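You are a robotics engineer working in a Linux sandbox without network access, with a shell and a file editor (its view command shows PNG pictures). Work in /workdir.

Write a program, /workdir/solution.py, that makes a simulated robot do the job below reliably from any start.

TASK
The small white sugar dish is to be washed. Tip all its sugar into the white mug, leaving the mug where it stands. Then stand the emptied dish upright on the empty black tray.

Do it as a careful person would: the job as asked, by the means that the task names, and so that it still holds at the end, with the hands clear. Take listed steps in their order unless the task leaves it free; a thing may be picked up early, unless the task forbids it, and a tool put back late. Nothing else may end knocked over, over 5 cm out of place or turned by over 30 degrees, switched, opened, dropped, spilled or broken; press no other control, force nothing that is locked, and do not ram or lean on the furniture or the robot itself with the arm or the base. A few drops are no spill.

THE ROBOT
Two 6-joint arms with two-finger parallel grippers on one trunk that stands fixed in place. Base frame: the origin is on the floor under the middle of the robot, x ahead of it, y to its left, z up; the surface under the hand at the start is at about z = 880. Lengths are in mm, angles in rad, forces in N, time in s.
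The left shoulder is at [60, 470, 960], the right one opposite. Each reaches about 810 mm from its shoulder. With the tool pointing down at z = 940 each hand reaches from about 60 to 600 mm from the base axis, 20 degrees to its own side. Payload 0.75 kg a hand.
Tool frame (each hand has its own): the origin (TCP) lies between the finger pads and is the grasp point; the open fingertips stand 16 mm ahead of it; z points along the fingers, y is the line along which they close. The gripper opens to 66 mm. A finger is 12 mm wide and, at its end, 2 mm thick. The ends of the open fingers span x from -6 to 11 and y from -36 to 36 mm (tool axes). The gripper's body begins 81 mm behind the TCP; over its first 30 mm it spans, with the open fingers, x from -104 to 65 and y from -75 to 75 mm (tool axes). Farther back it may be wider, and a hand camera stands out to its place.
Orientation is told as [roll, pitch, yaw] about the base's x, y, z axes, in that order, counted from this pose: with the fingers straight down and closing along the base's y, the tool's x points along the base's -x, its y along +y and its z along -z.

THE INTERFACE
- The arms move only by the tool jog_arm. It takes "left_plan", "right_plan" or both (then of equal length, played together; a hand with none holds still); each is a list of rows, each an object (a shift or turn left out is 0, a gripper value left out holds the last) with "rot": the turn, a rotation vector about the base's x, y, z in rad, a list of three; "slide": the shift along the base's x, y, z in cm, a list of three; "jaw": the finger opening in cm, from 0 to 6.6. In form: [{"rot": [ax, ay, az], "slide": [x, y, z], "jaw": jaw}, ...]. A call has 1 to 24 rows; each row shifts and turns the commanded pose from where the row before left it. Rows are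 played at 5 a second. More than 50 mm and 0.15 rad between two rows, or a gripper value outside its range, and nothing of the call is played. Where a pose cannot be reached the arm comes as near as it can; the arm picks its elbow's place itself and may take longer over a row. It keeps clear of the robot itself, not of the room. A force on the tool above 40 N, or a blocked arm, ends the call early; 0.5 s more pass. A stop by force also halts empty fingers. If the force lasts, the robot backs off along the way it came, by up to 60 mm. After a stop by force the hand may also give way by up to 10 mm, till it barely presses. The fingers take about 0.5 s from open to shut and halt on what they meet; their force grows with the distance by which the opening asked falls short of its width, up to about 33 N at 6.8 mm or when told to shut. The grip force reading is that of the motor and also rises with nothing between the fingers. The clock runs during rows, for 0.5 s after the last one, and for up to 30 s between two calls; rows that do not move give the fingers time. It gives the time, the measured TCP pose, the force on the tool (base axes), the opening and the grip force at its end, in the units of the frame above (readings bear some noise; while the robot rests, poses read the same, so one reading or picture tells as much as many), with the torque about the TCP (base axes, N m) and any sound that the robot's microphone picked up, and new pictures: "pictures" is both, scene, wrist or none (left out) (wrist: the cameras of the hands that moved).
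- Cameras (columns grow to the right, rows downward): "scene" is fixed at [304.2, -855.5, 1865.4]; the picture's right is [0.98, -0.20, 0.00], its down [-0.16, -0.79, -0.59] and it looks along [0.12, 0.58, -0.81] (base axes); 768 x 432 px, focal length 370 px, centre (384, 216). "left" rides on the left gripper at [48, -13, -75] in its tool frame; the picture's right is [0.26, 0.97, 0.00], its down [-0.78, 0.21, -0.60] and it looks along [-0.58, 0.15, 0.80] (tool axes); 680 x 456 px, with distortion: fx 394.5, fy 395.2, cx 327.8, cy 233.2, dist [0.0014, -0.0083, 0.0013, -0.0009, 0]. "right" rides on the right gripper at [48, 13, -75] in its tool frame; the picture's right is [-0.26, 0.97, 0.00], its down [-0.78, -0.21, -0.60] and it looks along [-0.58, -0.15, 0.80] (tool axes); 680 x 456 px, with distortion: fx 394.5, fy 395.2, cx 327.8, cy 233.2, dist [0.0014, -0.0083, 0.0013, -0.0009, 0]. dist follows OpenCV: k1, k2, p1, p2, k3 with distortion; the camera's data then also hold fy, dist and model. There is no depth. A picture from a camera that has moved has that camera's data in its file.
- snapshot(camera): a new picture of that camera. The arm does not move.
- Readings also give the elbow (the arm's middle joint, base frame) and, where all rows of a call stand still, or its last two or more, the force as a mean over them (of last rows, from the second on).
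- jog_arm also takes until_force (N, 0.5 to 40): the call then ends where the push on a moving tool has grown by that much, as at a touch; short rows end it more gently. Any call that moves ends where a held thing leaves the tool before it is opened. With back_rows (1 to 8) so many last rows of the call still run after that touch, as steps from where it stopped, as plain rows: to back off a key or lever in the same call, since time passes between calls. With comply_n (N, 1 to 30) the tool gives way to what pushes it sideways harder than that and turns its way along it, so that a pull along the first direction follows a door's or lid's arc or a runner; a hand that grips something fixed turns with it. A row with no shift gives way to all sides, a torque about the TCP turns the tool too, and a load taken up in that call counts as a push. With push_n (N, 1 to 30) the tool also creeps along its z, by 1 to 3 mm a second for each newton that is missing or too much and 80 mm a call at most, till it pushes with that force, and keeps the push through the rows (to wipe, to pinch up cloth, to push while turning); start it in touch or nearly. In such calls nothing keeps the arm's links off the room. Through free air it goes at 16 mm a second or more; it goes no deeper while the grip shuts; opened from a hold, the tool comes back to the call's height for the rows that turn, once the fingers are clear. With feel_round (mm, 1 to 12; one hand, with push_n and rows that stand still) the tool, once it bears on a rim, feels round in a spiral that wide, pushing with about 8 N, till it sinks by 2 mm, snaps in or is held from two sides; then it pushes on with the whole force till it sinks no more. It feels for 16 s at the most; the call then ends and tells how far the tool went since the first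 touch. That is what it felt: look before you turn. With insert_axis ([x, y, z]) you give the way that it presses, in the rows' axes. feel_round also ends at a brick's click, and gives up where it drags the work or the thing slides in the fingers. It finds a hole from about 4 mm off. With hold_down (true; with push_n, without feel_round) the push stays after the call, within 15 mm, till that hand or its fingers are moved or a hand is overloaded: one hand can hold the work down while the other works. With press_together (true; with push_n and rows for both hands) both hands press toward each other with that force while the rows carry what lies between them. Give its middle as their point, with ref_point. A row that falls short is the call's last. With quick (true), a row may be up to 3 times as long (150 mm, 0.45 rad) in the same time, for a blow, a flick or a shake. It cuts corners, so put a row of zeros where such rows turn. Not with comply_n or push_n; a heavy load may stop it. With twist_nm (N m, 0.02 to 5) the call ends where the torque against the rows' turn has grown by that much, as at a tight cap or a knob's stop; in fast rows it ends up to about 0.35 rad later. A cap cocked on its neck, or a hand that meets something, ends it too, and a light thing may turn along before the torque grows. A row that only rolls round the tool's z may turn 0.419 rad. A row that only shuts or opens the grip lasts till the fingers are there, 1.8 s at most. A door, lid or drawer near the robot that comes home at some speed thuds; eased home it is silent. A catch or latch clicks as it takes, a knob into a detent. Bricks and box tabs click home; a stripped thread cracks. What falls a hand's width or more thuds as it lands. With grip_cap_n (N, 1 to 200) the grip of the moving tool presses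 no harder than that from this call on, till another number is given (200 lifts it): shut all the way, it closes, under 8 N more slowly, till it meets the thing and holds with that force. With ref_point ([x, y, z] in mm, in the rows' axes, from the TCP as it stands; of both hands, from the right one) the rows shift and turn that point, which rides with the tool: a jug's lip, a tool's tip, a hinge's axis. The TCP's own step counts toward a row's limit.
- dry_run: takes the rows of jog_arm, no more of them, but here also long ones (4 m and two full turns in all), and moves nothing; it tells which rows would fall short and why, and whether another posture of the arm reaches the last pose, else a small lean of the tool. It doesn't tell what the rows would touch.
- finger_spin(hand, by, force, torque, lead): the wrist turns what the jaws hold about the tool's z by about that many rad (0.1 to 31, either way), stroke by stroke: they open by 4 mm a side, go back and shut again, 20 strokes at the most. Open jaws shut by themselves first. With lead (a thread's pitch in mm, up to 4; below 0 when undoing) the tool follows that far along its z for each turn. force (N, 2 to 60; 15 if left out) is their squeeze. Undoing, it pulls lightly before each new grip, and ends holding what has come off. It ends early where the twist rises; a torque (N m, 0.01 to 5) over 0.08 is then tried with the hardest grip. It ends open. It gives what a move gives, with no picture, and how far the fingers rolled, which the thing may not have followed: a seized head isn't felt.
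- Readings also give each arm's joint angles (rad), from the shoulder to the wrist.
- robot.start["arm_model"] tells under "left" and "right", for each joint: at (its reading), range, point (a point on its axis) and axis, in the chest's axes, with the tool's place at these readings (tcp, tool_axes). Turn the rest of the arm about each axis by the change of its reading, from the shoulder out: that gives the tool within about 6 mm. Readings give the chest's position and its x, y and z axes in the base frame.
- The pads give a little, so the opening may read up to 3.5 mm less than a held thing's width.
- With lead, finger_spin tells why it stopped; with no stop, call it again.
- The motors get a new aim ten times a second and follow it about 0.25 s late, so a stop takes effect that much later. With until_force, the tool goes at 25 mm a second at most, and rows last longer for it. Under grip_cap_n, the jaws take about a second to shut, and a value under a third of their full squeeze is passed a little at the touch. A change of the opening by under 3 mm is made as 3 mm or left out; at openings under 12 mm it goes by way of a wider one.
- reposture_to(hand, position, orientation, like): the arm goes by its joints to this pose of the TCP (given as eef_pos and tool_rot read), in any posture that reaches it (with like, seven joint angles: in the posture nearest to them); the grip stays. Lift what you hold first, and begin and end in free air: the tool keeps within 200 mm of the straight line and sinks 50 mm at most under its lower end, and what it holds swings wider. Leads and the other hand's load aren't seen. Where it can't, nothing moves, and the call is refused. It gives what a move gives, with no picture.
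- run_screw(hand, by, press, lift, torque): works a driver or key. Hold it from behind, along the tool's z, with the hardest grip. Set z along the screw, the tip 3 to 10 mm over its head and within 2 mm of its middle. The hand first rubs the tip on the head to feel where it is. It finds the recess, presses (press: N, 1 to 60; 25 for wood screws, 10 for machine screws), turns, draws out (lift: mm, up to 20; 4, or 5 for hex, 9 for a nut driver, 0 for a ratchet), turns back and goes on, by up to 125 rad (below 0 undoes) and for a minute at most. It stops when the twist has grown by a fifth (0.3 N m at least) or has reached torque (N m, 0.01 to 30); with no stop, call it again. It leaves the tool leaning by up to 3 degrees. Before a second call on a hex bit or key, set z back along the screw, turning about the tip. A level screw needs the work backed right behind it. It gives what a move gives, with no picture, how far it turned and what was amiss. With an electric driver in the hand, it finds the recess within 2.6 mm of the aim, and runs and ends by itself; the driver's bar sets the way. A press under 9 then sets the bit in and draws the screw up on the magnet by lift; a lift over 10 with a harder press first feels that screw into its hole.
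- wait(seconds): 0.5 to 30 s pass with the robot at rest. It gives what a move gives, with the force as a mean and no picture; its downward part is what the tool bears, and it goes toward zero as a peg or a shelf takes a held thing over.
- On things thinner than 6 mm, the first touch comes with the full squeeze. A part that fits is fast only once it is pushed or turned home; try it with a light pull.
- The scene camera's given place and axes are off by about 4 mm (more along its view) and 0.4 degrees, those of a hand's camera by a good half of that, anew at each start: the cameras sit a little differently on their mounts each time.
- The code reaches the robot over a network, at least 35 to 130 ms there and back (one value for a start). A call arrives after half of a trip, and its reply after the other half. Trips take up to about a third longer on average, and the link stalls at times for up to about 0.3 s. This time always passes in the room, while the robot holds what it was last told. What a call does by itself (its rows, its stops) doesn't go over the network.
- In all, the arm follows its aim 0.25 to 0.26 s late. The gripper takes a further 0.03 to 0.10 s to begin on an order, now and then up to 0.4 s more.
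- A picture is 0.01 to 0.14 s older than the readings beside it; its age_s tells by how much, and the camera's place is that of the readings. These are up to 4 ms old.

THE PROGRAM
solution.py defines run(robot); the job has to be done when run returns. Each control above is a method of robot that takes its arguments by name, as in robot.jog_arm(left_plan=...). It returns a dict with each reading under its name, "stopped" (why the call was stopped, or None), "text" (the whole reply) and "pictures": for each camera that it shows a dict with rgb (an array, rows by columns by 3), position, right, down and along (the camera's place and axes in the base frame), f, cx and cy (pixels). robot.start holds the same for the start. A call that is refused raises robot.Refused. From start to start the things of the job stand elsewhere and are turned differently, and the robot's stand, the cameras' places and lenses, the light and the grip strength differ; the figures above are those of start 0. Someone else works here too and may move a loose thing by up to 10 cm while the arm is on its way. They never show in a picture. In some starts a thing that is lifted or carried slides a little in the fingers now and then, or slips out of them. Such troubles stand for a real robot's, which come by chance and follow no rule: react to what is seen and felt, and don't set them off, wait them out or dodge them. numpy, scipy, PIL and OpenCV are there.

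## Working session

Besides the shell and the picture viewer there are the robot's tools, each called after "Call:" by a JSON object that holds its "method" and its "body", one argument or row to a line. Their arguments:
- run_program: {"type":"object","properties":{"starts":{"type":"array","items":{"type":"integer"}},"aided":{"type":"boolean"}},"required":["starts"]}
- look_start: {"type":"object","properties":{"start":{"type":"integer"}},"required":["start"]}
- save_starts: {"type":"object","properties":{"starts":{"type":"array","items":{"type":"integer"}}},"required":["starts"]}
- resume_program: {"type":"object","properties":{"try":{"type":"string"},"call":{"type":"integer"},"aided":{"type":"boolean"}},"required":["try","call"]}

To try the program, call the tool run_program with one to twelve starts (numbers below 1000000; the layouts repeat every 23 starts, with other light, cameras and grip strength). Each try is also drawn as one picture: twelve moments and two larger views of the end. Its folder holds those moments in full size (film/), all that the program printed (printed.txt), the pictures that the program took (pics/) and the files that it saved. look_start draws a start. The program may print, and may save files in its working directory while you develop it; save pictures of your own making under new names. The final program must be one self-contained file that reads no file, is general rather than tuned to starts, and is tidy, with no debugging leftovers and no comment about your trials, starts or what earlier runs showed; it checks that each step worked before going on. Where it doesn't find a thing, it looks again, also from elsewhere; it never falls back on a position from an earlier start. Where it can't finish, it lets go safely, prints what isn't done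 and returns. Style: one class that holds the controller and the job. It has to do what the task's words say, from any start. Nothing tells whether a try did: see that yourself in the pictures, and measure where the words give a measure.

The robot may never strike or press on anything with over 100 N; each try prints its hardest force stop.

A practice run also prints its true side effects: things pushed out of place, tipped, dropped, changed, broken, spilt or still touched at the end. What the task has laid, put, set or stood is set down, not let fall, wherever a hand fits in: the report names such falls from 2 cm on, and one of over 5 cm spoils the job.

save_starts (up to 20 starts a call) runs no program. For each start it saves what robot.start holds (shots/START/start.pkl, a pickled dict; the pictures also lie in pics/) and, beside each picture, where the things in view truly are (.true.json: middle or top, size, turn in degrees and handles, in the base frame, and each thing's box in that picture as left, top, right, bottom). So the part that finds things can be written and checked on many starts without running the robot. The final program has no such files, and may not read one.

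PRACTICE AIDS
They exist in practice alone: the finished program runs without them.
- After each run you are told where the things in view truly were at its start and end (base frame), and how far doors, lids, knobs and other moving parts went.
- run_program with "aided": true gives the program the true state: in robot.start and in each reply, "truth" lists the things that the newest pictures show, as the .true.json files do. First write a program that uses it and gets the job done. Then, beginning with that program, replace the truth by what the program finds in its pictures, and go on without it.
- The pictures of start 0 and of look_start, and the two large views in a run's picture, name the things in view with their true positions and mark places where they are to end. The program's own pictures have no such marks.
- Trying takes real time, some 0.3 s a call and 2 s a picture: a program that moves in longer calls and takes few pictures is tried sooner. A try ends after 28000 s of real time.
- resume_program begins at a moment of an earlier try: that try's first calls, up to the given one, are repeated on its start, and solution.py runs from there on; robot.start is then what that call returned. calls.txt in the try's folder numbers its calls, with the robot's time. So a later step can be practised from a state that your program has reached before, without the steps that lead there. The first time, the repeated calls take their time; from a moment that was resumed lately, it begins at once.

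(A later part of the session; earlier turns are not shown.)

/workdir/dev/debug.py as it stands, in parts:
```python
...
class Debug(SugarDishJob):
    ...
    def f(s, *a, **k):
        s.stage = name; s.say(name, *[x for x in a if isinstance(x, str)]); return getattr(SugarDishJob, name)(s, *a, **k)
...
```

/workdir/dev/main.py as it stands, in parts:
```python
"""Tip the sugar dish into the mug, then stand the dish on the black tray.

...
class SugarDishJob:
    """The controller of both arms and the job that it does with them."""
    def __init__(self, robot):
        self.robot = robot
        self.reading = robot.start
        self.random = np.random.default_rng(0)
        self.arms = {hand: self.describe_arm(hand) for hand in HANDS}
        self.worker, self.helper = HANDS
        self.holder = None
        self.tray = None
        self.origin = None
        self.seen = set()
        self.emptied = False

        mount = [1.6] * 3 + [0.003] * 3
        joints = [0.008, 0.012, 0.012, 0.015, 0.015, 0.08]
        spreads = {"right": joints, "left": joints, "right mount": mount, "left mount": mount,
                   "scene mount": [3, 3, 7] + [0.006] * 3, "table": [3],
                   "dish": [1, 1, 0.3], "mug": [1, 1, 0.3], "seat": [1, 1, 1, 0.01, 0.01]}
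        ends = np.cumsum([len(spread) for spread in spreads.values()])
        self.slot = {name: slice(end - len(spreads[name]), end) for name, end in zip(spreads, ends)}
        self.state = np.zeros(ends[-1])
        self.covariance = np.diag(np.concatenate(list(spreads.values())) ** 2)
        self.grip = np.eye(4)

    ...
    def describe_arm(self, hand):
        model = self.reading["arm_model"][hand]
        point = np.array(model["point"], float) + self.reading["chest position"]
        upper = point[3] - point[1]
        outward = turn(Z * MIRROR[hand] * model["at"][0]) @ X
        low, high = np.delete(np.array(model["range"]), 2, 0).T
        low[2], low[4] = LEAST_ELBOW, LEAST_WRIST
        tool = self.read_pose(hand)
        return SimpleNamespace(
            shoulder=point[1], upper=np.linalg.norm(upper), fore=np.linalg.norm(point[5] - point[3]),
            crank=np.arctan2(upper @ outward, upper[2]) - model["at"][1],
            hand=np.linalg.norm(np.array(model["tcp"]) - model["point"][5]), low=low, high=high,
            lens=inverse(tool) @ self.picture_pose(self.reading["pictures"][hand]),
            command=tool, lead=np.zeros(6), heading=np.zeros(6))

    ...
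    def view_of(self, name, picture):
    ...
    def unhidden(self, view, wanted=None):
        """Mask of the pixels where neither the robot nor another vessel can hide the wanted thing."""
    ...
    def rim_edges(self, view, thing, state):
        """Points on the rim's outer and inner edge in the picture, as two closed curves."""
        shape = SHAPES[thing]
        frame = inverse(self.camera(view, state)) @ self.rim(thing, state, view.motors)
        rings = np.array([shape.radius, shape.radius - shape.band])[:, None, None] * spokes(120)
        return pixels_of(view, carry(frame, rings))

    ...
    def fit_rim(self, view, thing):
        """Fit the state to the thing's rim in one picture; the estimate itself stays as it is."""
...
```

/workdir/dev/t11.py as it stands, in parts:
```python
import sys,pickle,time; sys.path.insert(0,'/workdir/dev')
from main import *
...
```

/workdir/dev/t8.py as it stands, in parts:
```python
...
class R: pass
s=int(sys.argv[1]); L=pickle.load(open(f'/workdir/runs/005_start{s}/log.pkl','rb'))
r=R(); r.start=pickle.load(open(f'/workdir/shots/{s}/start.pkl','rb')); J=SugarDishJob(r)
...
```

```bash
cd /workdir; grep -v '^\[.*\]     ' runs/008_start5/printed.txt | head -130 | cut -c1-200
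```

```text
[  0   0.0] survey
[  0   0.0]   scene mug OK  ring0.94 (m0.98 s1.00 u0.3) [ 438.8 -136.1  968.3] err [4.4 0.1 0.3] tilt 0.0/0
[  0   0.0]   scene dish OK  ring0.98 (m0.97 s1.00 u0.3) [475.  189.5 925.6] err [5.  0.5 0.1] tilt 0.0/0
[  0   0.0]   tray ['scene'] 1.00 [ 493.9 -458.9] [487.0, -468.0, 884.0]
[  0   0.0]   tray ['scene'] 0.43 [454.4 284.6] [487.0, -468.0, 884.0]
[  0   0.0] locate dish
[  1   0.0]   scene dish OK  ring0.99 (m0.97 s1.00 u0.2) [475.6 189.6 925.8] err [5.6 0.6 0.3] tilt 0.0/0
[  2   0.0] stand_by right
[  3   4.7] inspect left dish
[  5   8.3]   left dish OK  ring0.92 (m0.59 s1.00 u2.0) [473.9 191.8 927.4] err [3.9 2.8 1.9] tilt 0.0/0
[  7  13.0]   left mug OK  ring0.31 (m0.56 s1.00 u4.9) [ 434.9 -138.3  969.2] err [ 0.5 -2.1  1.2] tilt 0.0/0
[  7  13.0]   left dish OK  ring0.70 (m0.71 s1.00 u1.8) [470.4 183.3 927.7] err [ 0.4 -5.7  2.2] tilt 0.0/0
[  7  13.0] pick left
[ 10  18.1]   left dish OK  ring0.61 (m0.57 s0.89 u2.9) [469.1 185.8 926.5] err [-0.9 -3.2  1. ] tilt 0.0/0
[ 11  18.1]   scene mug OK  ring0.95 (m0.98 s1.00 u0.2) [ 431.8 -137.6  969.1] err [-2.5 -1.4  1.1] tilt 0.0/0
[ 16  25.8]   left seat OK  (m0.55 s0.14 u2.1) [-2.8 -0.5  0.3  0.7 -5.8] err [ 2.2 -4.7  0.9] tilt 5.1/3 w 5.1 grain 0.192
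[ 16  25.8] set_down left
[ 20  31.7]   left seat OK  (m0.52 s0.13 u0.2) [-3.  -0.6  0.2  0.8 -5.7] err [ 2.2 -3.8  0.7] tilt 0.4/1 w 5.1 grain 0.193
[ 24  39.2] stand_by left
[ 26  43.6] locate dish
[ 27  43.6]   scene dish OK  ring0.98 (m1.00 s1.00 u0.7) [370.6  88.2 926. ] err [ 0.6 -1.8  0.5] tilt 0.0/0
[ 27  43.6] stand_by left
[ 28  45.1] inspect right mug
[ 30  47.9]   right mug OK  ring0.73 (m0.99 s1.00 u2.4) [ 433.8 -136.6  969.4] err [-0.6 -0.4  1.4] tilt 0.0/0
[ 30  47.9]   right dish OK  ring0.53 (m0.68 s0.40 u3.5) [371.9  91.2 927. ] err [1.9 1.2 1.5] tilt 0.0/0
[ 32  52.5]   right mug OK  ring0.94 (m0.92 s1.00 u3.1) [ 432.6 -132.9  969.3] err [-1.8  3.2  1.3] tilt 0.0/0
[ 32  52.5]   right dish OK  (m0.63 s1.00 u3.5) [370.6  91.3 926.1] err [0.6 1.3 0.6] tilt 0.0/0
[ 32  52.5] inspect right dish
[ 34  57.3]   right dish OK  ring0.80 (m0.65 s1.00 u5.6) (m0.78 s1.00 u0.9) [365.8  97.6 926.5] err [-4.2  7.6  1. ] tilt 0.0/0
[ 36  62.2]   right dish OK  ring0.60 (m0.80 s1.00 u3.0) [366.5  93.7 927.7] err [-3.5  3.7  2.2] tilt 0.0/0
[ 36  62.2] pick right
[ 40  68.0]   right dish OK  ring0.64 (m0.68 s0.88 u2.6) [368.6  92.3 925.9] err [-1.4  2.3  0.4] tilt 0.0/0
[ 41  68.0]   scene mug OK  ring0.95 (m0.98 s1.00 u0.3) [ 430.7 -136.4  969.2] err [-3.7 -0.2  1.2] tilt 0.0/0
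[ 48  77.7]   right seat --  (m0.39 s0.14 u0.7) [ 0.   0.  -0.6  0.   0. ] err [0.1 3.1 0. ] tilt 0.9/1 w 4.8 grain 0.016
[ 48  77.7] pour
[ 48  77.7] locate mug
[ 49  77.7]   scene mug OK  ring0.95 (m0.98 s1.00 u0.2) [ 430.7 -136.3  969.2] err [-3.7 -0.2  1.2] tilt 0.0/0
[ 49  77.7]   plan swing -53 lip -60 draw 0 ease 1.00 room 0.23
[ 52  83.9]   right seat --  (m0.39 s0.14 u0.6) [ 0.   0.  -0.6  0.   0. ] err [-1.4  0.2  0. ] tilt 0.8/2 w 4.8 grain 0.007
[ 54  83.9]   scene mug OK  ring0.71 (m0.94 s0.54 u0.1) [ 430.7 -136.3  969.2] err [-3.7 -0.1  1.2] tilt 0.0/0
[ 54  83.9]   left mug --  ring0.36 (m0.44 s0.26 u2.1) [ 430.7 -136.3  969.2] err [-3.7 -0.1  1.2] tilt 0.0/0
[ 56  86.8]   right seat --  (m0.47 s0.15 u1.2) [ 0.   0.  -0.6  0.   0. ] err [-1.2 -0.9 -1.1] tilt 30.0/30 w 4.8 grain 0.027
[ 58  86.8]   scene mug OK  ring0.60 (m0.82 s0.54 u0.2) [ 430.7 -136.3  969.2] err [-3.7 -0.1  1.2] tilt 0.0/0
[ 58  86.8]   left mug --  ring0.45 (m0.44 s0.40 u2.1) [ 430.7 -136.3  969.2] err [-3.7 -0.1  1.2] tilt 0.0/0
[ 60  89.6]   right seat --  (m0.37 s0.16 u1.0) [ 0.   0.  -0.6  0.   0. ] err [-2.2 -0.9 -2. ] tilt 52.1/52 w 4.8 grain 0.272
[ 62  89.6]   scene mug OK  ring0.63 (m0.91 s0.58 u0.2) [ 430.7 -136.2  969.2] err [-3.7 -0.   1.2] tilt 0.0/0
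[ 62  89.6]   left mug --  ring0.56 (m0.50 s0.49 u2.2) [ 430.7 -136.2  969.2] err [-3.7 -0.   1.2] tilt 0.0/0
[ 64  92.5]   right seat --  (m0.32 s0.15 u1.3) [ 0.   0.  -0.6  0.   0. ] err [-1.7 -0.9 -2. ] tilt 64.1/64 w 4.8 grain 0.500
[ 66  92.5]   scene mug OK  ring0.72 (m0.90 s0.59 u0.1) [ 430.7 -136.2  969.2] err [-3.6 -0.   1.2] tilt 0.0/0
[ 66  92.5]   left mug --  ring0.54 (m0.39 s0.47 u2.4) [ 430.7 -136.2  969.2] err [-3.6 -0.   1.2] tilt 0.0/0
[ 68  95.2]   right seat --  (m0.38 s0.15 u0.7) [ 0.   0.  -0.6  0.   0. ] err [-1.4 -0.6 -3.8] tilt 73.0/73 w 4.8 grain 0.537
[ 70  95.2]   scene mug OK  ring0.64 (m0.89 s0.55 u0.1) [ 430.7 -136.1  969.2] err [-3.6  0.   1.2] tilt 0.0/0
[ 70  95.2]   left mug --  ring0.51 (m0.36 s0.44 u2.2) [ 430.7 -136.1  969.2] err [-3.6  0.   1.2] tilt 0.0/0
[ 72  98.4]   right seat OK  (m0.58 s0.30 u3.4) [ 5.3  1.7 -9.9  6.1  7.3] err [-0.7  9.5 -3.2] tilt 88.7/79 w 4.8 grain 1.000
[ 74  98.4]   scene mug OK  ring0.58 (m0.89 s0.52 u0.1) [ 430.8 -136.2  969.6] err [-3.6 -0.1  1.6] tilt 0.0/0
[ 74  98.4]   left mug --  ring0.44 (m0.17 s0.36 u2.1) [ 430.8 -136.2  969.6] err [-3.6 -0.1  1.6] tilt 0.0/0
[ 76 101.8]   right seat --  (m0.35 s0.33 u1.4) [ 5.3  1.7 -9.9  6.1  7.3] err [-1.5  9.5 -2.8] tilt 87.4/78 w 4.8 grain 1.000
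[ 78 104.3]   right seat --  (m0.49 s0.30 u1.6) [ 5.3  1.7 -9.9  6.1  7.3] err [-0.9  9.5 -2.6] tilt 93.7/84 w 4.8 grain 1.000
[ 80 107.0]   right seat OK  (m0.53 s0.32 u1.2) [ 6.2  1.9 -9.9  6.4  4. ] err [ 1.2 10.9 -1.9] tilt 101.0/93 w 4.8 grain 1.000
[ 82 109.9]   right seat --  (m0.45 s0.37 u1.1) [ 6.2  1.9 -9.9  6.4  4. ] err [ 0.8 10.4 -0.6] tilt 110.8/102 w 4.8 grain 0.987
[ 85 114.6]   right seat --  (m0.41 s0.32 u1.8) [ 6.2  1.9 -9.9  6.4  4. ] err [ 0.8 10.6 -0.1] tilt 121.3/113 w 4.8 grain 0.005
Setback: sugar is left in the dish.
[ 88 121.6] pour
[ 88 121.6] locate mug
[ 89 121.6]   scene mug OK  ring0.70 (m0.95 s0.54 u0.1) [ 430.8 -136.2  969.6] err [-3.6 -0.   1.6] tilt 0.0/0
[ 89 121.6]   plan swing -38 lip -70 draw 0 ease 1.00 room 0.47
[ 91 123.8]   right seat --  (m0.15 s0.37 u1.0) [ 6.2  1.9 -9.9  6.4  4. ] err [ 2.1  5.6 -8.6] tilt 0.6/9 w 4.8 grain 0.000
[ 93 123.8]   scene mug OK  ring0.74 (m0.95 s0.54 u0.1) [ 430.8 -136.2  969.6] err [-3.6 -0.   1.6] tilt 0.0/0
[ 93 123.8]   right mug OK  (m0.54 s0.26 u1.5) [ 431.  -136.7  969.2] err [-3.4 -0.5  1.2] tilt 0.0/0
[ 95 126.7]   right seat --  (m0.27 s0.40 u1.4) [ 5.7  1.8 -9.6  6.4  4. ] err [ 0.8  7.5 -7.3] tilt 30.1/22 w 4.8 grain 0.005
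[ 97 126.7]   scene mug OK  ring0.63 (m0.86 s0.55 u0.1) [ 431.  -136.7  969.1] err [-3.4 -0.5  1.1] tilt 0.0/0
[ 97 126.7]   left mug OK  ring0.66 (m0.59 s0.53 u2.5) [ 431.5 -136.4  968.5] err [-2.8 -0.3  0.5] tilt 0.0/0
[ 99 129.5]   right seat --  (m0.29 s0.33 u0.3) [ 6.1  1.9 -9.9  6.4  4. ] err [ 0.6  9.8 -6. ] tilt 52.4/45 w 4.8 grain 0.054
[101 129.5]   scene mug OK  ring0.60 (m0.84 s0.61 u0.3) [ 431.5 -136.4  968.4] err [-2.8 -0.2  0.4] tilt 0.0/0
[101 129.5]   left mug OK  ring0.56 (m0.57 s0.44 u0.4) [ 431.6 -136.3  968.4] err [-2.8 -0.2  0.4] tilt 0.0/0
[103 132.4]   right seat --  (m0.29 s0.35 u2.6) [ 6.2  1.9 -9.9  6.4  4.1] err [ 1.2  9.6 -5.7] tilt 63.8/56 w 4.8 grain 0.054
[105 132.4]   scene mug OK  ring0.72 (m0.91 s0.60 u0.1) [ 431.6 -136.3  968.3] err [-2.8 -0.1  0.3] tilt 0.0/0
[105 132.4]   left mug --  ring0.51 (m0.50 s0.38 u0.4) [ 431.6 -136.3  968.3] err [-2.8 -0.1  0.3] tilt 0.0/0
[107 135.3]   right seat --  (m0.36 s0.40 u1.2) [ 6.2  1.9 -9.9  6.4  4.1] err [ 0.7  9.8 -4.5] tilt 73.1/65 w 4.8 grain 0.123
[109 135.3]   scene mug OK  ring0.72 (m0.92 s0.60 u0.1) [ 431.6 -136.2  968.3] err [-2.8 -0.1  0.3] tilt 0.0/0
[109 135.3]   left mug --  ring0.52 (m0.50 s0.38 u0.3) [ 431.6 -136.2  968.3] err [-2.8 -0.1  0.3] tilt 0.0/0
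[111 138.5]   right seat --  (m0.34 s0.39 u4.9) [ 6.2  1.9 -9.9  6.4  4.1] err [ 0.3 10.5 -4. ] tilt 80.3/72 w 4.8 grain 0.151
[113 138.5]   scene mug OK  ring0.65 (m0.88 s0.57 u0.1) [ 431.6 -136.2  968.3] err [-2.8 -0.   0.3] tilt 0.0/0
[113 138.5]   left mug OK  ring0.53 (m0.54 s0.41 u0.3) [ 431.6 -136.2  968.2] err [-2.7  0.   0.2] tilt 0.0/0
[115 141.6]   right seat --  (m0.35 s0.37 u0.8) [ 6.3  2.  -9.9  6.4  4.1] err [ 0.4 10.3 -3.3] tilt 87.1/79 w 4.8 grain 0.085
[117 144.2]   right seat --  (m0.36 s0.50 u5.8) [ 6.3  2.  -9.9  6.4  4.1] err [ 0.  10.1 -2.6] tilt 93.9/86 w 4.8 grain 0.073
[119 146.9]   right seat --  (m0.36 s0.47 u5.4) [ 6.3  2.  -9.9  6.4  4.1] err [ 0.9  9.8 -1.5] tilt 102.1/94 w 4.8 grain 0.060
[121 149.8]   right seat --  (m0.35 s0.49 u5.2) [ 6.3  2.  -9.9  6.4  4.1] err [ 0.8 10.1 -0.4] tilt 110.9/103 w 4.8 grain 0.081
[124 154.6]   right seat --  (m0.26 s0.61 u4.3) [ 6.3  2.  -9.9  6.4  4.1] err [0.8 9.7 0.5] tilt 121.0/113 w 4.8 grain 0.018
Setback: sugar is left in the dish.
[127 161.4] pour
[127 161.4] locate mug
[128 161.4]   scene mug OK  ring0.71 (m0.94 s0.56 u0.1) [ 431.6 -136.1  968.2] err [-2.7  0.1  0.2] tilt 0.0/0
[128 161.4]   plan swing -38 lip -70 draw 0 ease 1.00 room 0.47
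[130 163.2]   right seat --  (m0.45 s0.48 u4.2) [ 6.3  2.  -9.9  6.4  4.1] err [ 2.9  5.3 -9.6] tilt 0.2/10 w 4.8 grain 0.000
[132 163.2]   scene mug OK  ring0.71 (m0.95 s0.55 u0.1) [ 431.6 -136.1  968.2] err [-2.7  0.1  0.2] tilt 0.0/0
[132 163.2]   right mug --  (m0.07 s0.17 u0.6) [ 431.6 -136.1  968.2] err [-2.7  0.1  0.2] tilt 0.0/0
[134 166.1]   right seat --  (m0.31 s0.45 u4.1) [ 6.3  2.  -9.9  6.4  4.1] err [ 1.8  8.5 -8.2] tilt 29.7/22 w 4.8 grain 0.007
[136 166.1]   scene mug OK  ring0.65 (m0.91 s0.56 u0.1) [ 431.6 -136.   968.2] err [-2.7  0.2  0.2] tilt 0.0/0
[136 166.1]   left mug OK  ring0.46 (m0.52 s0.36 u0.3) [ 431.7 -136.   968.1] err [-2.7  0.2  0.1] tilt 0.0/0
[138 168.8]   right seat --  (m0.24 s0.40 u3.9) [  6.3   2.  -10.    6.4   4.1] err [ 0.9  9.6 -6.4] tilt 52.4/44 w 4.8 grain 0.053
[140 168.8]   scene mug OK  ring0.59 (m0.85 s0.59 u0.2) [ 431.7 -135.9  968.1] err [-2.7  0.2  0.1] tilt 0.0/0
[140 168.8]   left mug OK  ring0.54 (m0.56 s0.42 u0.1) [ 431.7 -135.9  968.1] err [-2.7  0.3  0.1] tilt 0.0/0
[142 171.7]   right seat --  (m0.33 s0.45 u3.8) [  6.4   2.  -10.    6.4   4.1] err [ 1.  10.1 -5.3] tilt 64.0/56 w 4.8 grain 0.050
[144 171.7]   scene mug OK  ring0.74 (m0.93 s0.61 u0.1) [ 431.7 -135.9  968.1] err [-2.7  0.3  0.1] tilt 0.0/0
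[144 171.7]   left mug OK  ring0.51 (m0.51 s0.40 u0.2) [ 431.7 -135.8  968. ] err [-2.7  0.3  0. ] tilt 0.0/0
[146 174.4]   right seat --  (m0.27 s0.38 u3.4) [  6.4   2.  -10.    6.4   4.1] err [ 0.8  9.7 -4.8] tilt 73.1/65 w 4.8 grain 0.049
[148 174.4]   scene mug OK  ring0.72 (m0.93 s0.60 u0.1) [ 431.7 -135.8  968. ] err [-2.7  0.4  0. ] tilt 0.0/0
[148 174.4]   left mug --  ring0.48 (m0.41 s0.33 u0.1) [ 431.7 -135.8  968. ] err [-2.7  0.4  0. ] tilt 0.0/0
[150 177.6]   right seat --  (m0.36 s0.49 u3.2) [  6.4   2.  -10.    6.4   4.1] err [ 0.6 10.5 -4. ] tilt 80.1/72 w 4.8 grain 0.074
[152 177.6]   scene mug OK  ring0.63 (m0.89 s0.57 u0.1) [ 431.7 -135.7  968. ] err [-2.7  0.4 -0. ] tilt 0.0/0
[152 177.6]   left mug OK  ring0.59 (m0.57 s0.47 u0.1) [ 431.7 -135.7  968. ] err [-2.7  0.5 -0. ] tilt 0.0/0
[154 180.7]   right seat --  (m0.43 s0.49 u3.2) [  6.5   2.  -10.    6.4   4.1] err [ 0.1 10.4 -3.4] tilt 86.8/79 w 4.8 grain 0.022
[156 183.2]   right seat --  (m0.34 s0.51 u3.1) [  6.5   2.  -10.    6.4   4.1] err [ 0.3  9.8 -2.5] tilt 94.2/86 w 4.8 grain 0.000
[158 185.9]   right seat --  (m0.39 s0.48 u3.5) [  6.5   2.  -10.    6.4   4.1] err [-0.2  9.5 -1.6] tilt 102.0/94 w 4.8 grain 0.000
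[160 188.8]   right seat --  (m0.27 s0.52 u3.8) [  6.5   2.  -10.    6.4   4.1] err [ 0.9  9.4 -0.6] tilt 111.3/103 w 4.8 grain 0.010
[163 193.6]   right seat --  (m0.34 s0.51 u3.4) [  6.5   2.  -10.    6.4   4.1] err [0.8 9.6 0.2] tilt 120.7/112 w 4.8 grain 0.029
Setback: sugar is left in the dish.
[168 205.2] pour
[168 205.2] locate mug
[169 205.2]   scene mug OK  ring0.71 (m0.93 s0.56 u0.1) [ 431.7 -135.7  968. ] err [-2.6  0.5 -0. ] tilt 0.0/0
[169 205.2]   plan swing -38 lip -70 draw 0 ease 1.00 room 0.47
[171 206.9]   right seat --  (m0.23 s0.51 u3.1) [  6.5   2.  -10.    6.4   4.1] err [ 2.8  6.4 -9.4] tilt 0.5/10 w 4.4 grain 0.000
[173 206.9]   scene mug OK  ring0.69 (m0.93 s0.54 u0.1) [ 431.7 -135.6  967.9] err [-2.6  0.5 -0.1] tilt 0.0/0
[173 206.9]   right mug --  (m0.35 s0.15 u1.1) [ 431.7 -135.6  967.9] err [-2.6  0.5 -0.1] tilt 0.0/0
[175 209.8]   right seat --  (m0.40 s0.47 u3.0) [  6.5   2.  -10.    6.4   4.1] err [ 1.1  8.6 -7.5] tilt 29.7/22 w 4.4 grain 0.003
[177 209.8]   scene mug OK  ring0.70 (m0.95 s0.56 u0.1) [ 431.7 -135.6  967.9] err [-2.6  0.6 -0.1] tilt 0.0/0
[177 209.8]   left mug --  ring0.39 (m0.40 s0.26 u0.1) [ 431.7 -135.6  967.9] err [-2.6  0.6 -0.1] tilt 0.0/0
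[179 212.4]   right seat --  (m0.21 s0.53 u3.1) [  6.5   2.  -10.    6.4   4.1] err [ 0.2  9.3 -6.2] tilt 52.3/44 w 4.4 grain 0.054
[181 212.4]   scene mug OK  ring0.59 (m0.85 s0.60 u0.2) [ 431.7 -135.5  967.9] err [-2.6  0.6 -0.1] tilt 0.0/0
```

```bash
cd /workdir; cat > dev/replay.py <<'E'
import sys,pickle,time; sys.path.insert(0,'/workdir/dev')
from main import *
np.set_printoptions(linewidth=220,suppress=True,precision=1)
class R: pass
class Log:
    def __init__(s,d):
        s.d='/workdir/runs/'+d; L=pickle.load(open(s.d+'/log.pkl','rb')); s.rec=L['records']; r=R(); r.start=L['start']
        for c in r.start['pictures']: r.start['pictures'][c]['rgb']=s.rgb(0,c)
        s.J=SugarDishJob(r); s.state0=s.J.state.copy(); s.cov0=s.J.covariance.copy()
    def rgb(s,n,c): return cv2.imread(f'{s.d}/pics/{n:03d}_{c}.png')[...,::-1].copy()
    def view(s,r,restore=True):
        J=s.J; J.reading=r['reading']
        if restore: J.state=r['state'].copy(); J.covariance=r['covariance'].copy(); J.holder=r['holder']; J.grip=r['grip']; J.seen=set(r['seen']); J.tray=r['tray']
        return J.view_of(r['name'],dict(r['picture'],rgb=s.rgb(r['n'],r['name'])))
def true_place(r,thing):
    t=r['truth'].get({'dish':'sugar dish'}.get(thing,thing))
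    if not t: return None
    c=np.array(t['centre'],float)
    if thing=='mug': a=np.radians(t['yaw']); c[:2]-=17*np.array([np.cos(a),np.sin(a)])
    return c
def tile(J,v,items,tag,mask=None,gain=1.0):
    im=(v.rgb*gain).clip(0,255).astype(np.uint8).copy()
    if mask is not None: im[mask<.5]=im[mask<.5]*0.7+np.array([0,0,40])
    for th,st,c in items:
        for u in J.rim_edges(v,th,st).reshape(-1,2)[::2]:
            if np.abs(u).max()<2000: cv2.circle(im,(int(u[0]*16),int(u[1]*16)),14 if v.name!='scene' else 4,c,-1,cv2.LINE_AA,4)
    if v.name=='scene':
        c=J.rim_edges(v,items[0][0],J.state).reshape(-1,2).mean(0).astype(int); im=cv2.resize(cv2.getRectSubPix(im,(170,114),(float(c[0]),float(c[1]))),(680,456),interpolation=cv2.INTER_CUBIC)
    cv2.putText(im,tag,(5,448),0,0.7,(255,255,0),2); return im
def sheet(tiles,name,cols=3):
    T=tiles+[tiles[0]*0]*(-len(tiles)%cols)
    cv2.imwrite(name,np.vstack([np.hstack(T[i:i+cols]) for i in range(0,len(T),cols)])[...,::-1])
E
python - <<'E'
import sys; sys.path.insert(0,'/workdir/dev')
from replay import *
T=[]
for d,ns in (('008_start1',(13,21,33,45,55,58)),('008_start5',(16,48,60,72,82,85))):
    L=Log(d); J=L.J
    for r in L.rec:
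        if r['n'] in ns:
            v=L.view(r); J.state[J.slot['seat']]=0
            T.append(tile(J,v,[('dish',J.state,(255,0,0)),('mug',J.state,(0,255,255))],f'{d} {r["n"]}',J.unhidden(v,'dish')))
sheet(T,'/tmp/a.png')
E
```

```text
[ WARN:0@0.229] global loadsave.cpp:275 findDecoder imread_('/workdir/runs/008_start1/pics/021_right.png'): can't open/read file: check file path/integrity
Traceback (most recent call last):
  File "<stdin>", line 8, in <module>
  File "/workdir/dev/replay.py", line 14, in view
    return J.view_of(r['name'],dict(r['picture'],rgb=s.rgb(r['n'],r['name'])))
                                                     ~~~~~^^^^^^^^^^^^^^^^^^
  File "/workdir/dev/replay.py", line 10, in rgb
    def rgb(s,n,c): return cv2.imread(f'{s.d}/pics/{n:03d}_{c}.png')[...,::-1].copy()
                           ~~~~~~~~~~~~~~~~~~~~~~~~~~~~~~~~~~~~~~~~~^^^^^^^^^^
TypeError: 'NoneType' object is not subscriptable
```

View /tmp/a.png

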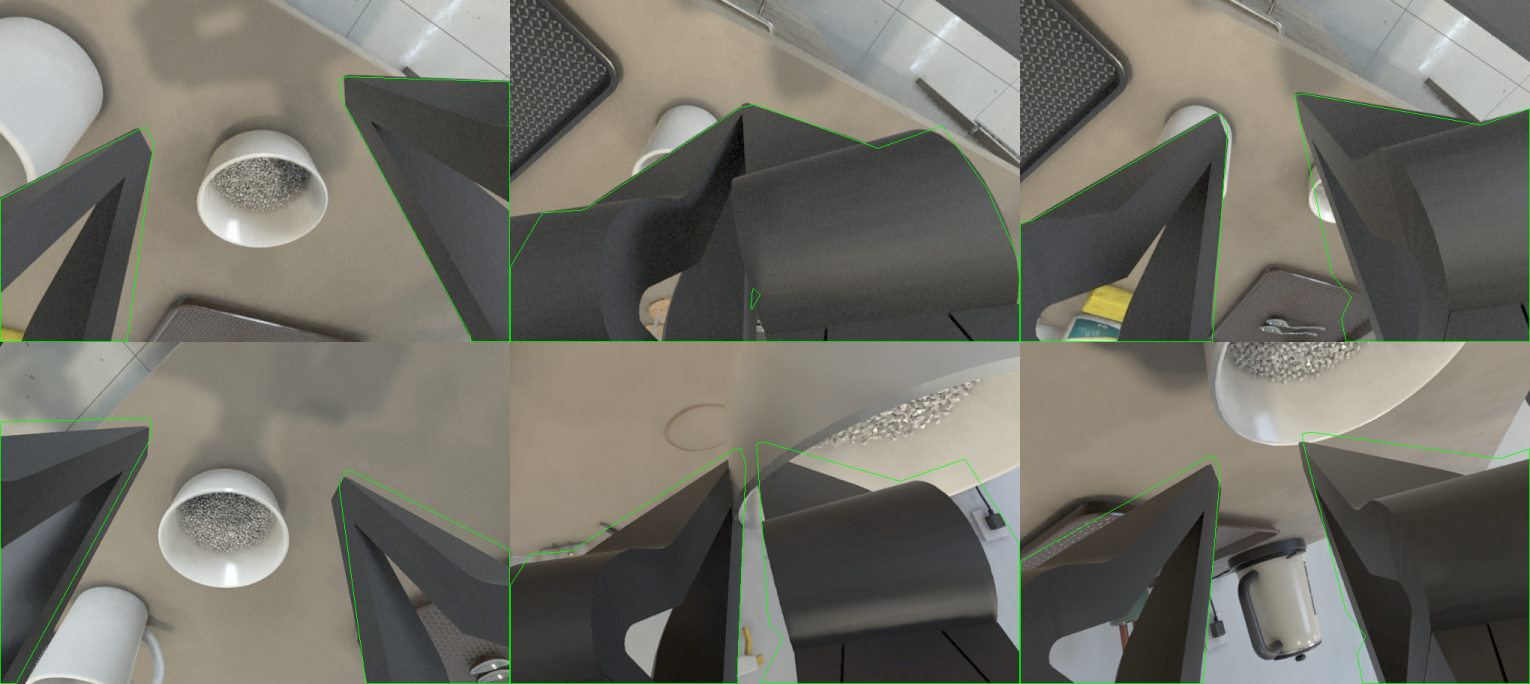

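```bash
cd /workdir; ls runs/008_start1/pics/*.png | xargs -n1 basename | tr '\n' ' '; echo; head -30 runs/008_start1/calls.txt | tr '\n' ';'; python - <<'E'
import pickle
print([(r['n'],r['name']) for r in pickle.load(open('/workdir/runs/008_start1/log.pkl','rb'))['records']])
E
ls runs/008_start5/pics/*.png | wc -l; cat runs/008_start1/pics/004_right.json
```

```text
000_left.png 000_right.png 000_scene.png 001_scene.png 005_right.png 007_right.png 010_right.png 013_right.png 016_right.png 017_scene.png 025_right.png 026_scene.png 030_right.png 031_scene.png 032_left.png 034_right.png 035_scene.png 036_left.png 038_right.png 039_scene.png 040_left.png 042_right.png 043_scene.png 044_left.png 046_right.png 047_scene.png 048_left.png 050_right.png 051_scene.png 052_left.png 054_right.png 057_right.png 059_right.png 062_right.png 065_right.png 066_right.png 070_scene.png 074_right.png 086_right.png 087_scene.png 
1 0.9 s snapshot;2 5.0 s jog_arm;3 7.6 s jog_arm;4 7.7 s snapshot;5 12.6 s jog_arm;6 12.6 s snapshot;7 17.4 s jog_arm;8 17.4 s snapshot;9 22.1 s jog_arm;10 22.2 s snapshot;11 25.4 s jog_arm;12 27.0 s jog_arm;13 27.1 s snapshot;14 27.3 s snapshot;15 28.9 s jog_arm;16 29.9 s jog_arm;17 31.6 s jog_arm;18 32.6 s jog_arm;19 34.6 s jog_arm;20 36.5 s jog_arm;21 36.6 s snapshot;22 36.8 s snapshot;23 39.0 s jog_arm;24 42.4 s jog_arm;25 42.5 s snapshot;26 42.7 s snapshot;27 42.8 s snapshot;28 45.1 s jog_arm;29 45.2 s snapshot;30 45.4 s snapshot;[(0, 'scene'), (0, 'right'), (0, 'left'), (1, 'scene'), (4, 'right'), (6, 'right'), (8, 'right'), (10, 'right'), (13, 'right'), (14, 'scene'), (21, 'right'), (22, 'scene'), (25, 'right'), (26, 'scene'), (27, 'left'), (29, 'right'), (30, 'scene'), (31, 'left'), (33, 'right'), (34, 'scene'), (35, 'left'), (37, 'right'), (38, 'scene'),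 (39, 'left'), (41, 'right'), (42, 'scene'), (43, 'left'), (45, 'right'), (46, 'scene'), (47, 'left'), (49, 'right'), (51, 'right'), (53, 'right'), (55, 'right'), (58, 'right'), (59, 'right'), (62, 'scene'), (65, 'right'), (75, 'right'), (76, 'scene')]
306cat: runs/008_start1/pics/004_right.json: No such file or directory
```

```bash
cd /workdir; python - <<'E'
s=open('dev/replay.py').read()
s=s.replace("        for c in r.start['pictures']:","        import glob; F=sorted(glob.glob(s.d+'/pics/*.png'),key=lambda f:int(f.split('/')[-1].split('_')[0]))[3:]; s.files={(0,c):f'{s.d}/pics/000_{c}.png' for c in ('scene','left','right')}\n        for q,f in zip([q for q in s.rec if q['n']>0],F): assert f.endswith(q['name']+'.png'); s.files[q['n'],q['name']]=f\n        for c in r.start['pictures']:")
s=s.replace("cv2.imread(f'{s.d}/pics/{n:03d}_{c}.png')","cv2.imread(s.files[n,c])")
open('dev/replay.py','w').write(s)
E
python - <<'E'
import sys; sys.path.insert(0,'/workdir/dev')
from replay import *
T=[]
for d,ns in (('008_start1',(13,21,33,45,55,58)),('008_start5',(16,48,60,72,82,85))):
    L=Log(d); J=L.J
    for r in L.rec:
        if r['n'] in ns:
            v=L.view(r); J.state[J.slot['seat']]=0
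            T.append(tile(J,v,[('dish',J.state,(255,0,0)),('mug',J.state,(0,255,255))],f'{d} {r["n"]}',J.unhidden(v,'dish')))
sheet(T,'/tmp/b.png')
E
```

```text
(no output)
```

View /tmp/b.png

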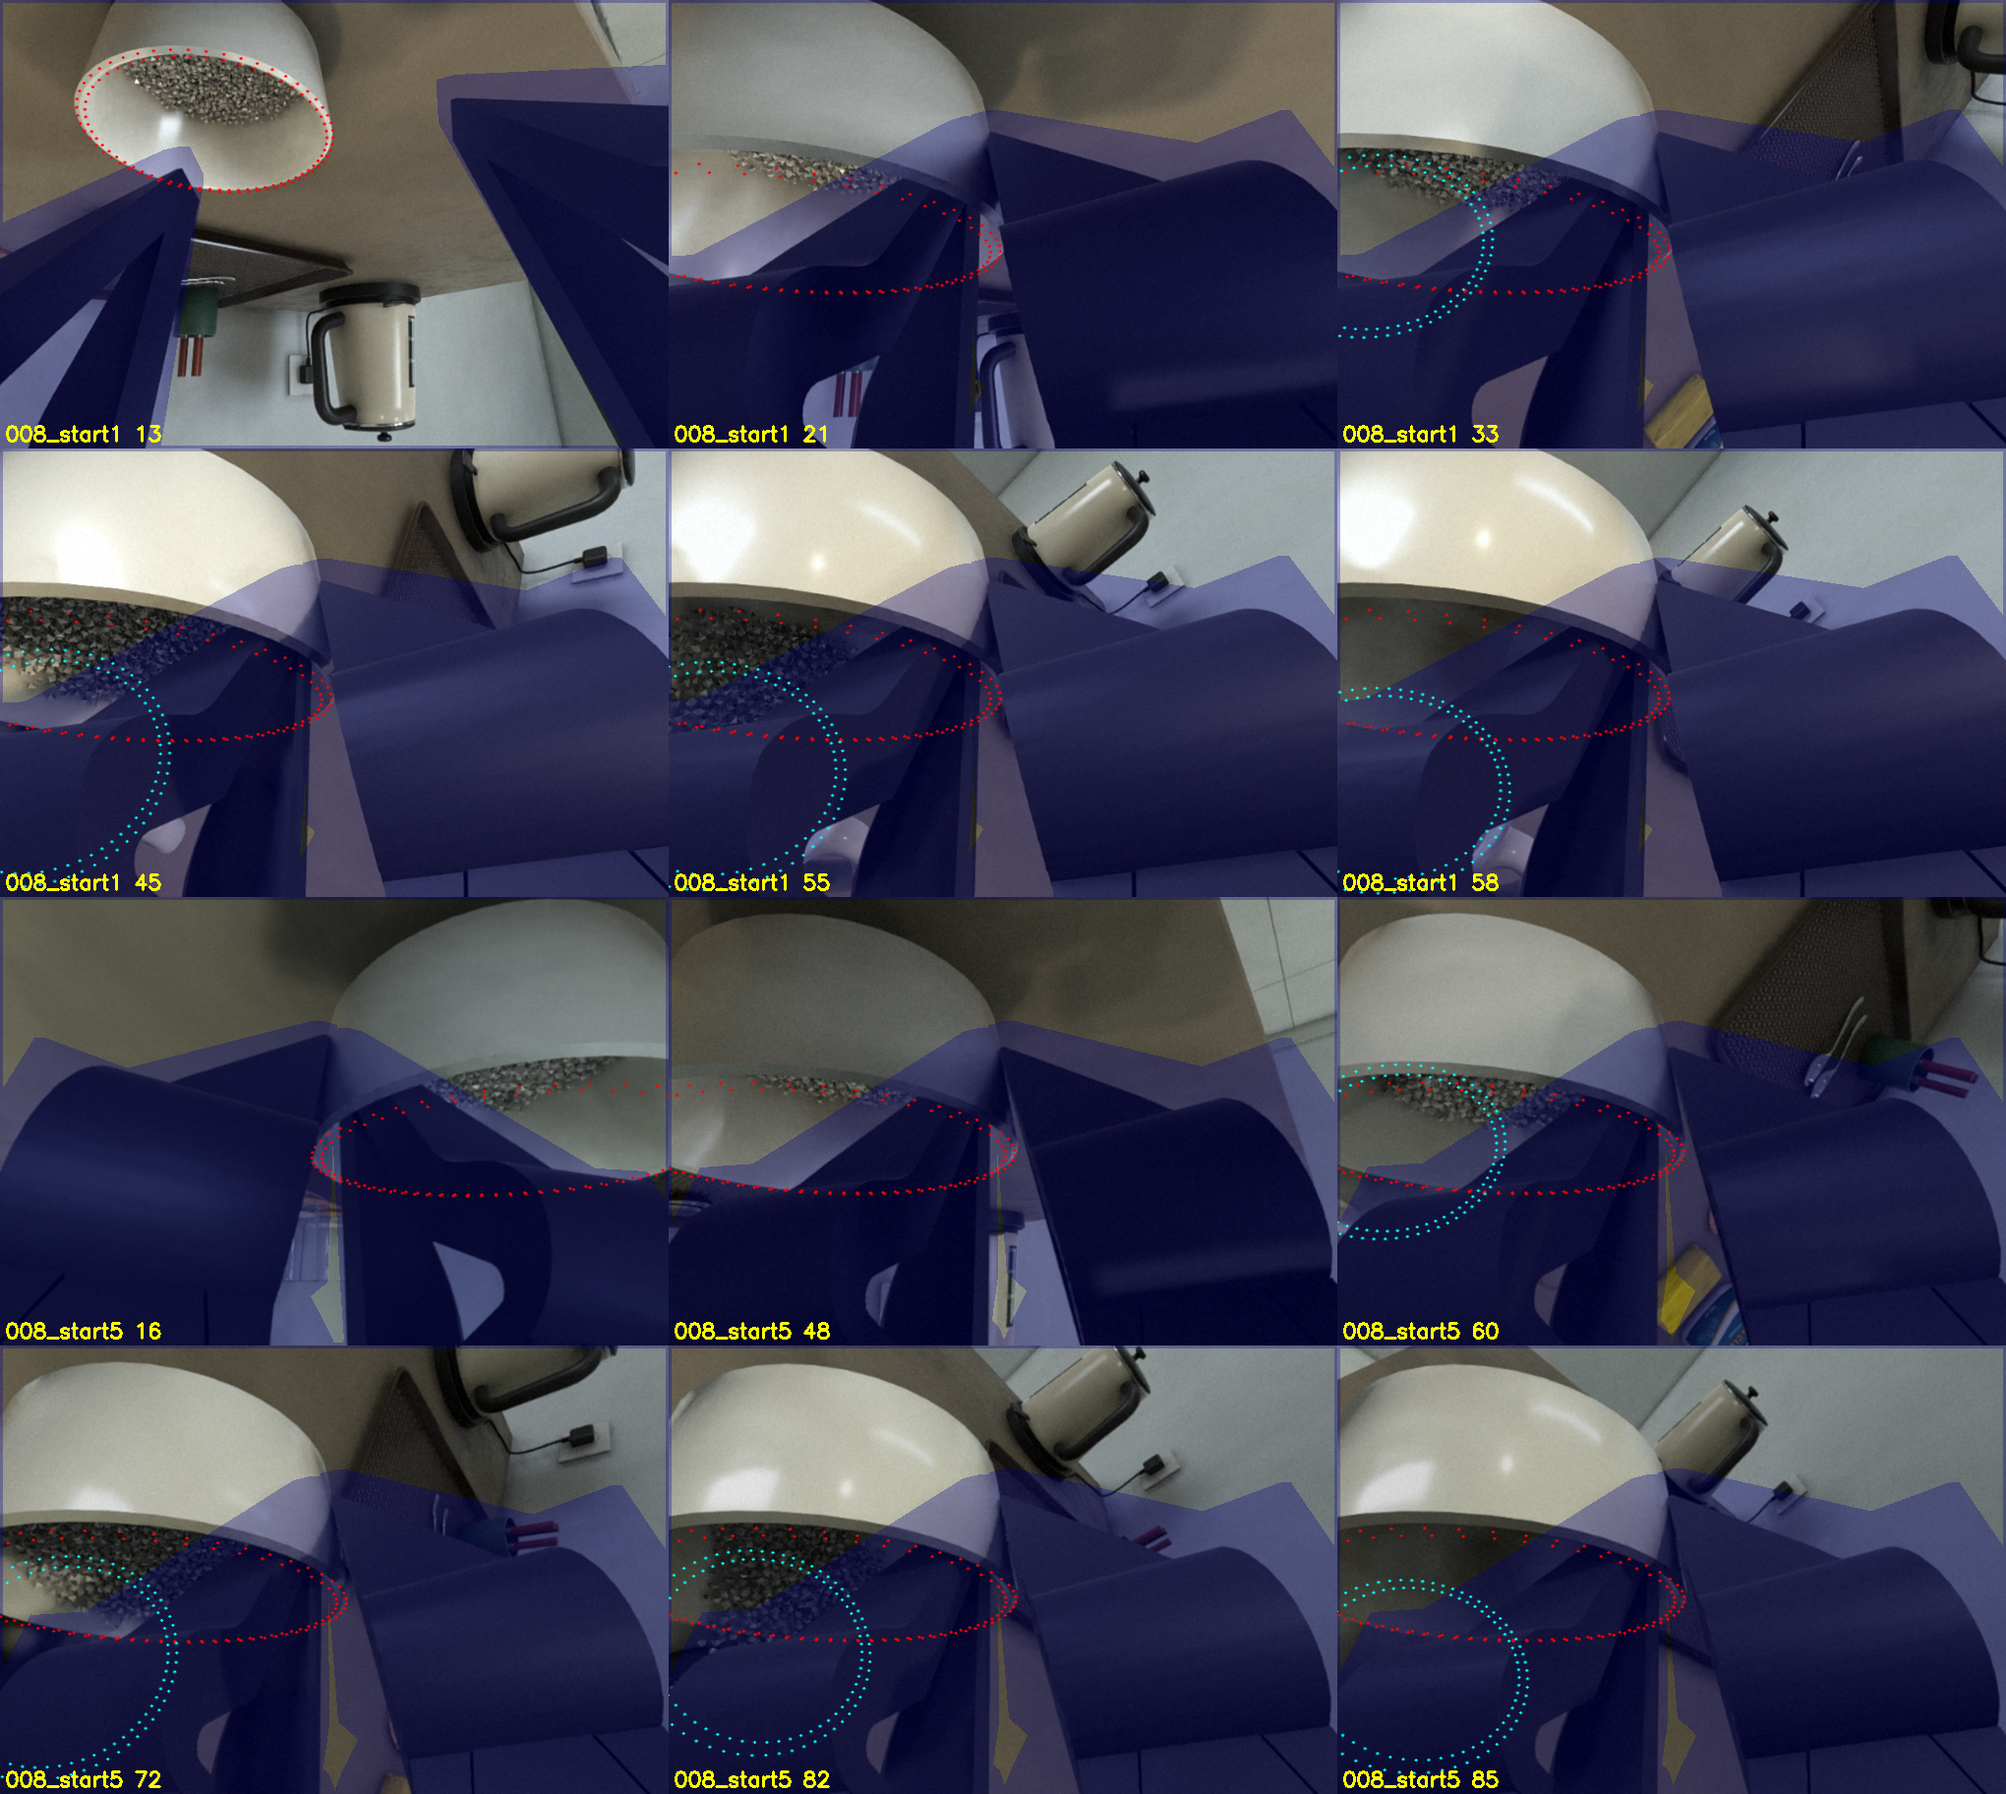

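```bash
cd /workdir; cat dev/ba.py
```

```text
import sys; sys.path.insert(0,'/workdir/dev')
from vis import *
from scipy.sparse import lil_matrix
np.set_printoptions(linewidth=200,suppress=True)
def fit_rim(cam,cen,rad):
    P=circ(cen,rad); g=cv2.GaussianBlur(cam.g,(0,0),1.5); gx=cv2.Sobel(g,cv2.CV_32F,1,0); gy=cv2.Sobel(g,cv2.CV_32F,0,1)
    uv=cam.proj(P)
    if not (0<uv.mean(0)[0]<680 and 0<uv.mean(0)[1]<456): return None
    n=normals(uv); sh=np.stack(np.meshgrid(np.arange(-50,51.,1.5),np.arange(-50,51.,1.5)),-1); best=None
    for sc in (0.96,1,1.04):
        u2=uv.mean(0)+(uv-uv.mean(0))*sc
        Q=u2+sh[...,None,:]; S=np.tanh(-(cam.samp(Q,gx)*n[:,0]+cam.samp(Q,gy)*n[:,1])*4).mean(-1)
        i=np.unravel_index(S.argmax(),S.shape)
        if best is None or S[i]>best[0]: best=(S[i],u2+sh[i])
    if best[0]<0.7: return None
    U=best[1]; x=np.zeros(5); C=lambda x: cam.proj(circ(cen+x[:3],rad,ax=[x[3],x[4],1]))
    for w in (4,3,2,2):
        N=normals(U); E,G=edges(cam,U,N,w); W=np.clip(G/0.05,0,1)*(cam.samp(U-3*N)>4)*(cam.samp(U+3*N)>3.9)
        x=least_squares(lambda x:np.r_[((C(x)-E)*N).sum(1)*W,x[3:]/0.2],x,loss='cauchy',f_scale=0.5,x_scale=[1,1,1,.01,.01]).x; U=C(x)
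    W=W*(np.abs(((U-E)*N).sum(1))<1)
    if W.sum()<45: return None
    return E,N,W
def ba(L,h='right'):
    L=[r for r in L if h in r.get('pictures',{})]
    cams=[Cam(r['pictures'][h]) for r in L]; n=len(L)
    sift=cv2.SIFT_create(1500,contrastThreshold=0.02); F=[]
    med=np.percentile([c.rgb.mean(2) for c in cams],85,axis=0); mask=cv2.erode((med>55).astype(np.uint8),np.ones((9,9)))
    for c in cams:
        k,d=sift.detectAndCompute(cv2.cvtColor(c.rgb,cv2.COLOR_RGB2GRAY),mask); F.append((np.array([p.pt for p in k]),d))
    par={}
    def find(a):
        while par.setdefault(a,a)!=a: a=par[a]
        return a
    bf=cv2.BFMatcher(); K=np.array([[cams[0].f[0],0,cams[0].c[0]],[0,cams[0].f[1],cams[0].c[1]],[0,0,1]])
    for i in range(n):
        for j in range(i):
            m=[a for a,b in bf.knnMatch(F[i][1],F[j][1],k=2) if a.distance<0.6*b.distance]
            if len(m)<12: continue
            a=F[i][0][[x.queryIdx for x in m]]; b=F[j][0][[x.trainIdx for x in m]]
            E,ok=cv2.findEssentialMat(a,b,K,cv2.RANSAC,0.999,0.8)
            if ok is None: continue
            for x,o in zip(m,ok.ravel()):
                if o: par[find((i,x.queryIdx))]=find((j,x.trainIdx))
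    T={}
    for a in list(par): T.setdefault(find(a),[]).append(a)
    T=[t for t in T.values() if len(t)>=5 and len({a[0] for a in t})==len(t)]
    X=[];obs=[]
    for t in T:
        A=np.zeros((3,3));b=np.zeros(3);D=[]
        for i,k in t:
            d=cams[i].R@unit(np.r_[(F[i][0][k]-cams[i].c)/cams[i].f,1]); P=np.eye(3)-np.outer(d,d); A+=P; b+=P@cams[i].pos; D.append(d)
        if np.linalg.eigvalsh(A)[0]/len(t)<0.0004: continue
        x=np.linalg.solve(A,b)
        if max(np.linalg.norm(cams[i].proj(x)-F[i][0][k]) for i,k in t)>30 or x[2]>1000: continue
        obs+=[(i,len(X),*F[i][0][k]) for i,k in t]; X.append(x)
    X=np.array(X); obs=np.array(obs); ci=obs[:,0].astype(int); pi=obs[:,1].astype(int)
    rims=[]
    for i,(r,c) in enumerate(zip(L,cams)):
        for k,(nm,z,rad) in enumerate((('sugar dish',925,43.5),('mug',968,37.3))):
            cen=np.r_[true_xy(r,nm),z]; f=fit_rim(c,cen,rad)
            if f: rims.append((i,k,cen,rad)+f)
    print(len(X),'points',len(obs),'obs',len(rims),'rims')
    tcp=[np.array(r[h+'_eef_pos']) for r in L]
    def pose(x,i): D=rv(x[6*i+3:6*i+6]/300); return D@cams[i].R,tcp[i]+D@(cams[i].pos-tcp[i])+x[6*i:6*i+3]
    def res(x):
        P=x[6*n+2:].reshape(-1,3); o=np.zeros((len(obs),2)); ps=[pose(x,i) for i in range(n)]
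        for i in range(n): s=ci==i; o[s]=cams[i].proj(P[pi[s]],*ps[i])-obs[s,2:]
        return np.concatenate([o.ravel()]+[((cams[i].proj(circ(cen,rad+x[6*n+k]),*ps[i])-E)*N).sum(1)*W for i,k,cen,rad,E,N,W in rims]+[x[:6*n]/100])
    x=np.r_[np.zeros(6*n+2),X.ravel()]; S=lil_matrix((len(res(x)),len(x)),dtype=int)
    for a in range(len(obs)): S[2*a:2*a+2,6*ci[a]:6*ci[a]+6]=1; S[2*a:2*a+2,6*n+2+3*pi[a]:6*n+5+3*pi[a]]=1
    b=2*len(obs)
    for i,k,*_ in rims: S[b:b+90,6*i:6*i+6]=1; S[b:b+90,6*n+k]=1; b+=90
    for a in range(6*n): S[b+a,a]=1
    from scipy.optimize._numdiff import approx_derivative, group_columns
    from scipy.sparse import diags, identity
    from scipy.sparse.linalg import spsolve
    grp=group_columns(S)
    for it in range(30):
        f=res(x); sc=max(0.7,20*0.7**it); w=1/(1+(f/sc)**2); J=approx_derivative(res,x,method='2-point',abs_step=1e-4,f0=f,sparsity=(S,grp))
        H=J.T@diags(w)@J; x=x-spsolve((H+1e-5*identity(len(x))).tocsc(),J.T@(w*f))
    print('median res',np.median(np.abs(res(x)[:2*len(obs)])),'radii',x[6*n:6*n+2]+[43.5,37.3])
    out=[]
    for i,r in enumerate(L):
        p,R=tcp[i],rpy(r[h+'_tool_rot']); q=ik(h,p,R,q6(r,h)); p1=p+x[6*i:6*i+3]; R1=rv(x[6*i+3:6*i+6]/300)@R; q1=ik(h,p1,R1,q)
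        out.append((r['tag'],q,q1,p1-p,x[6*i+3:6*i+6]/300))
        print(r['tag'].ljust(10),(ci==i).sum(),'dp',(p1-p).round(1),'dr',np.degrees(out[-1][4]).round(1),'dq',((q1-q)*1000).round(0) if q1 is not None else None)
    return out
if __name__=='__main__':
    d=sys.argv[1]; L=pickle.load(open(d+'/log.pkl','rb'))[:int(sys.argv[2])]
    pickle.dump(ba(L),open(d+'/ba.pkl','wb'))
```

```bash
cd /workdir; python - <<'E'
import sys; sys.path.insert(0,'/workdir/dev')
from replay import *
T=[]
for d,ns in (('008_start1',(4,6,8,10,13,75)),('008_start5',(5,7,32,34,36,505))):
    L=Log(d); J=L.J
    for r in L.rec:
        if r['n'] in ns:
            v=L.view(r); items=[]
            for th in ('dish','mug'):
                J.state=r['state'].copy(); J.covariance=r['covariance'].copy()
                f=J.fit_rim(v,th)
                if f: items.append((th,f.state,(0,255,0)))
            T.append(tile(J,v,items,f'{d} {r["n"]}'))
sheet(T,'/tmp/b.png')
E
```

```text
(no output)
```

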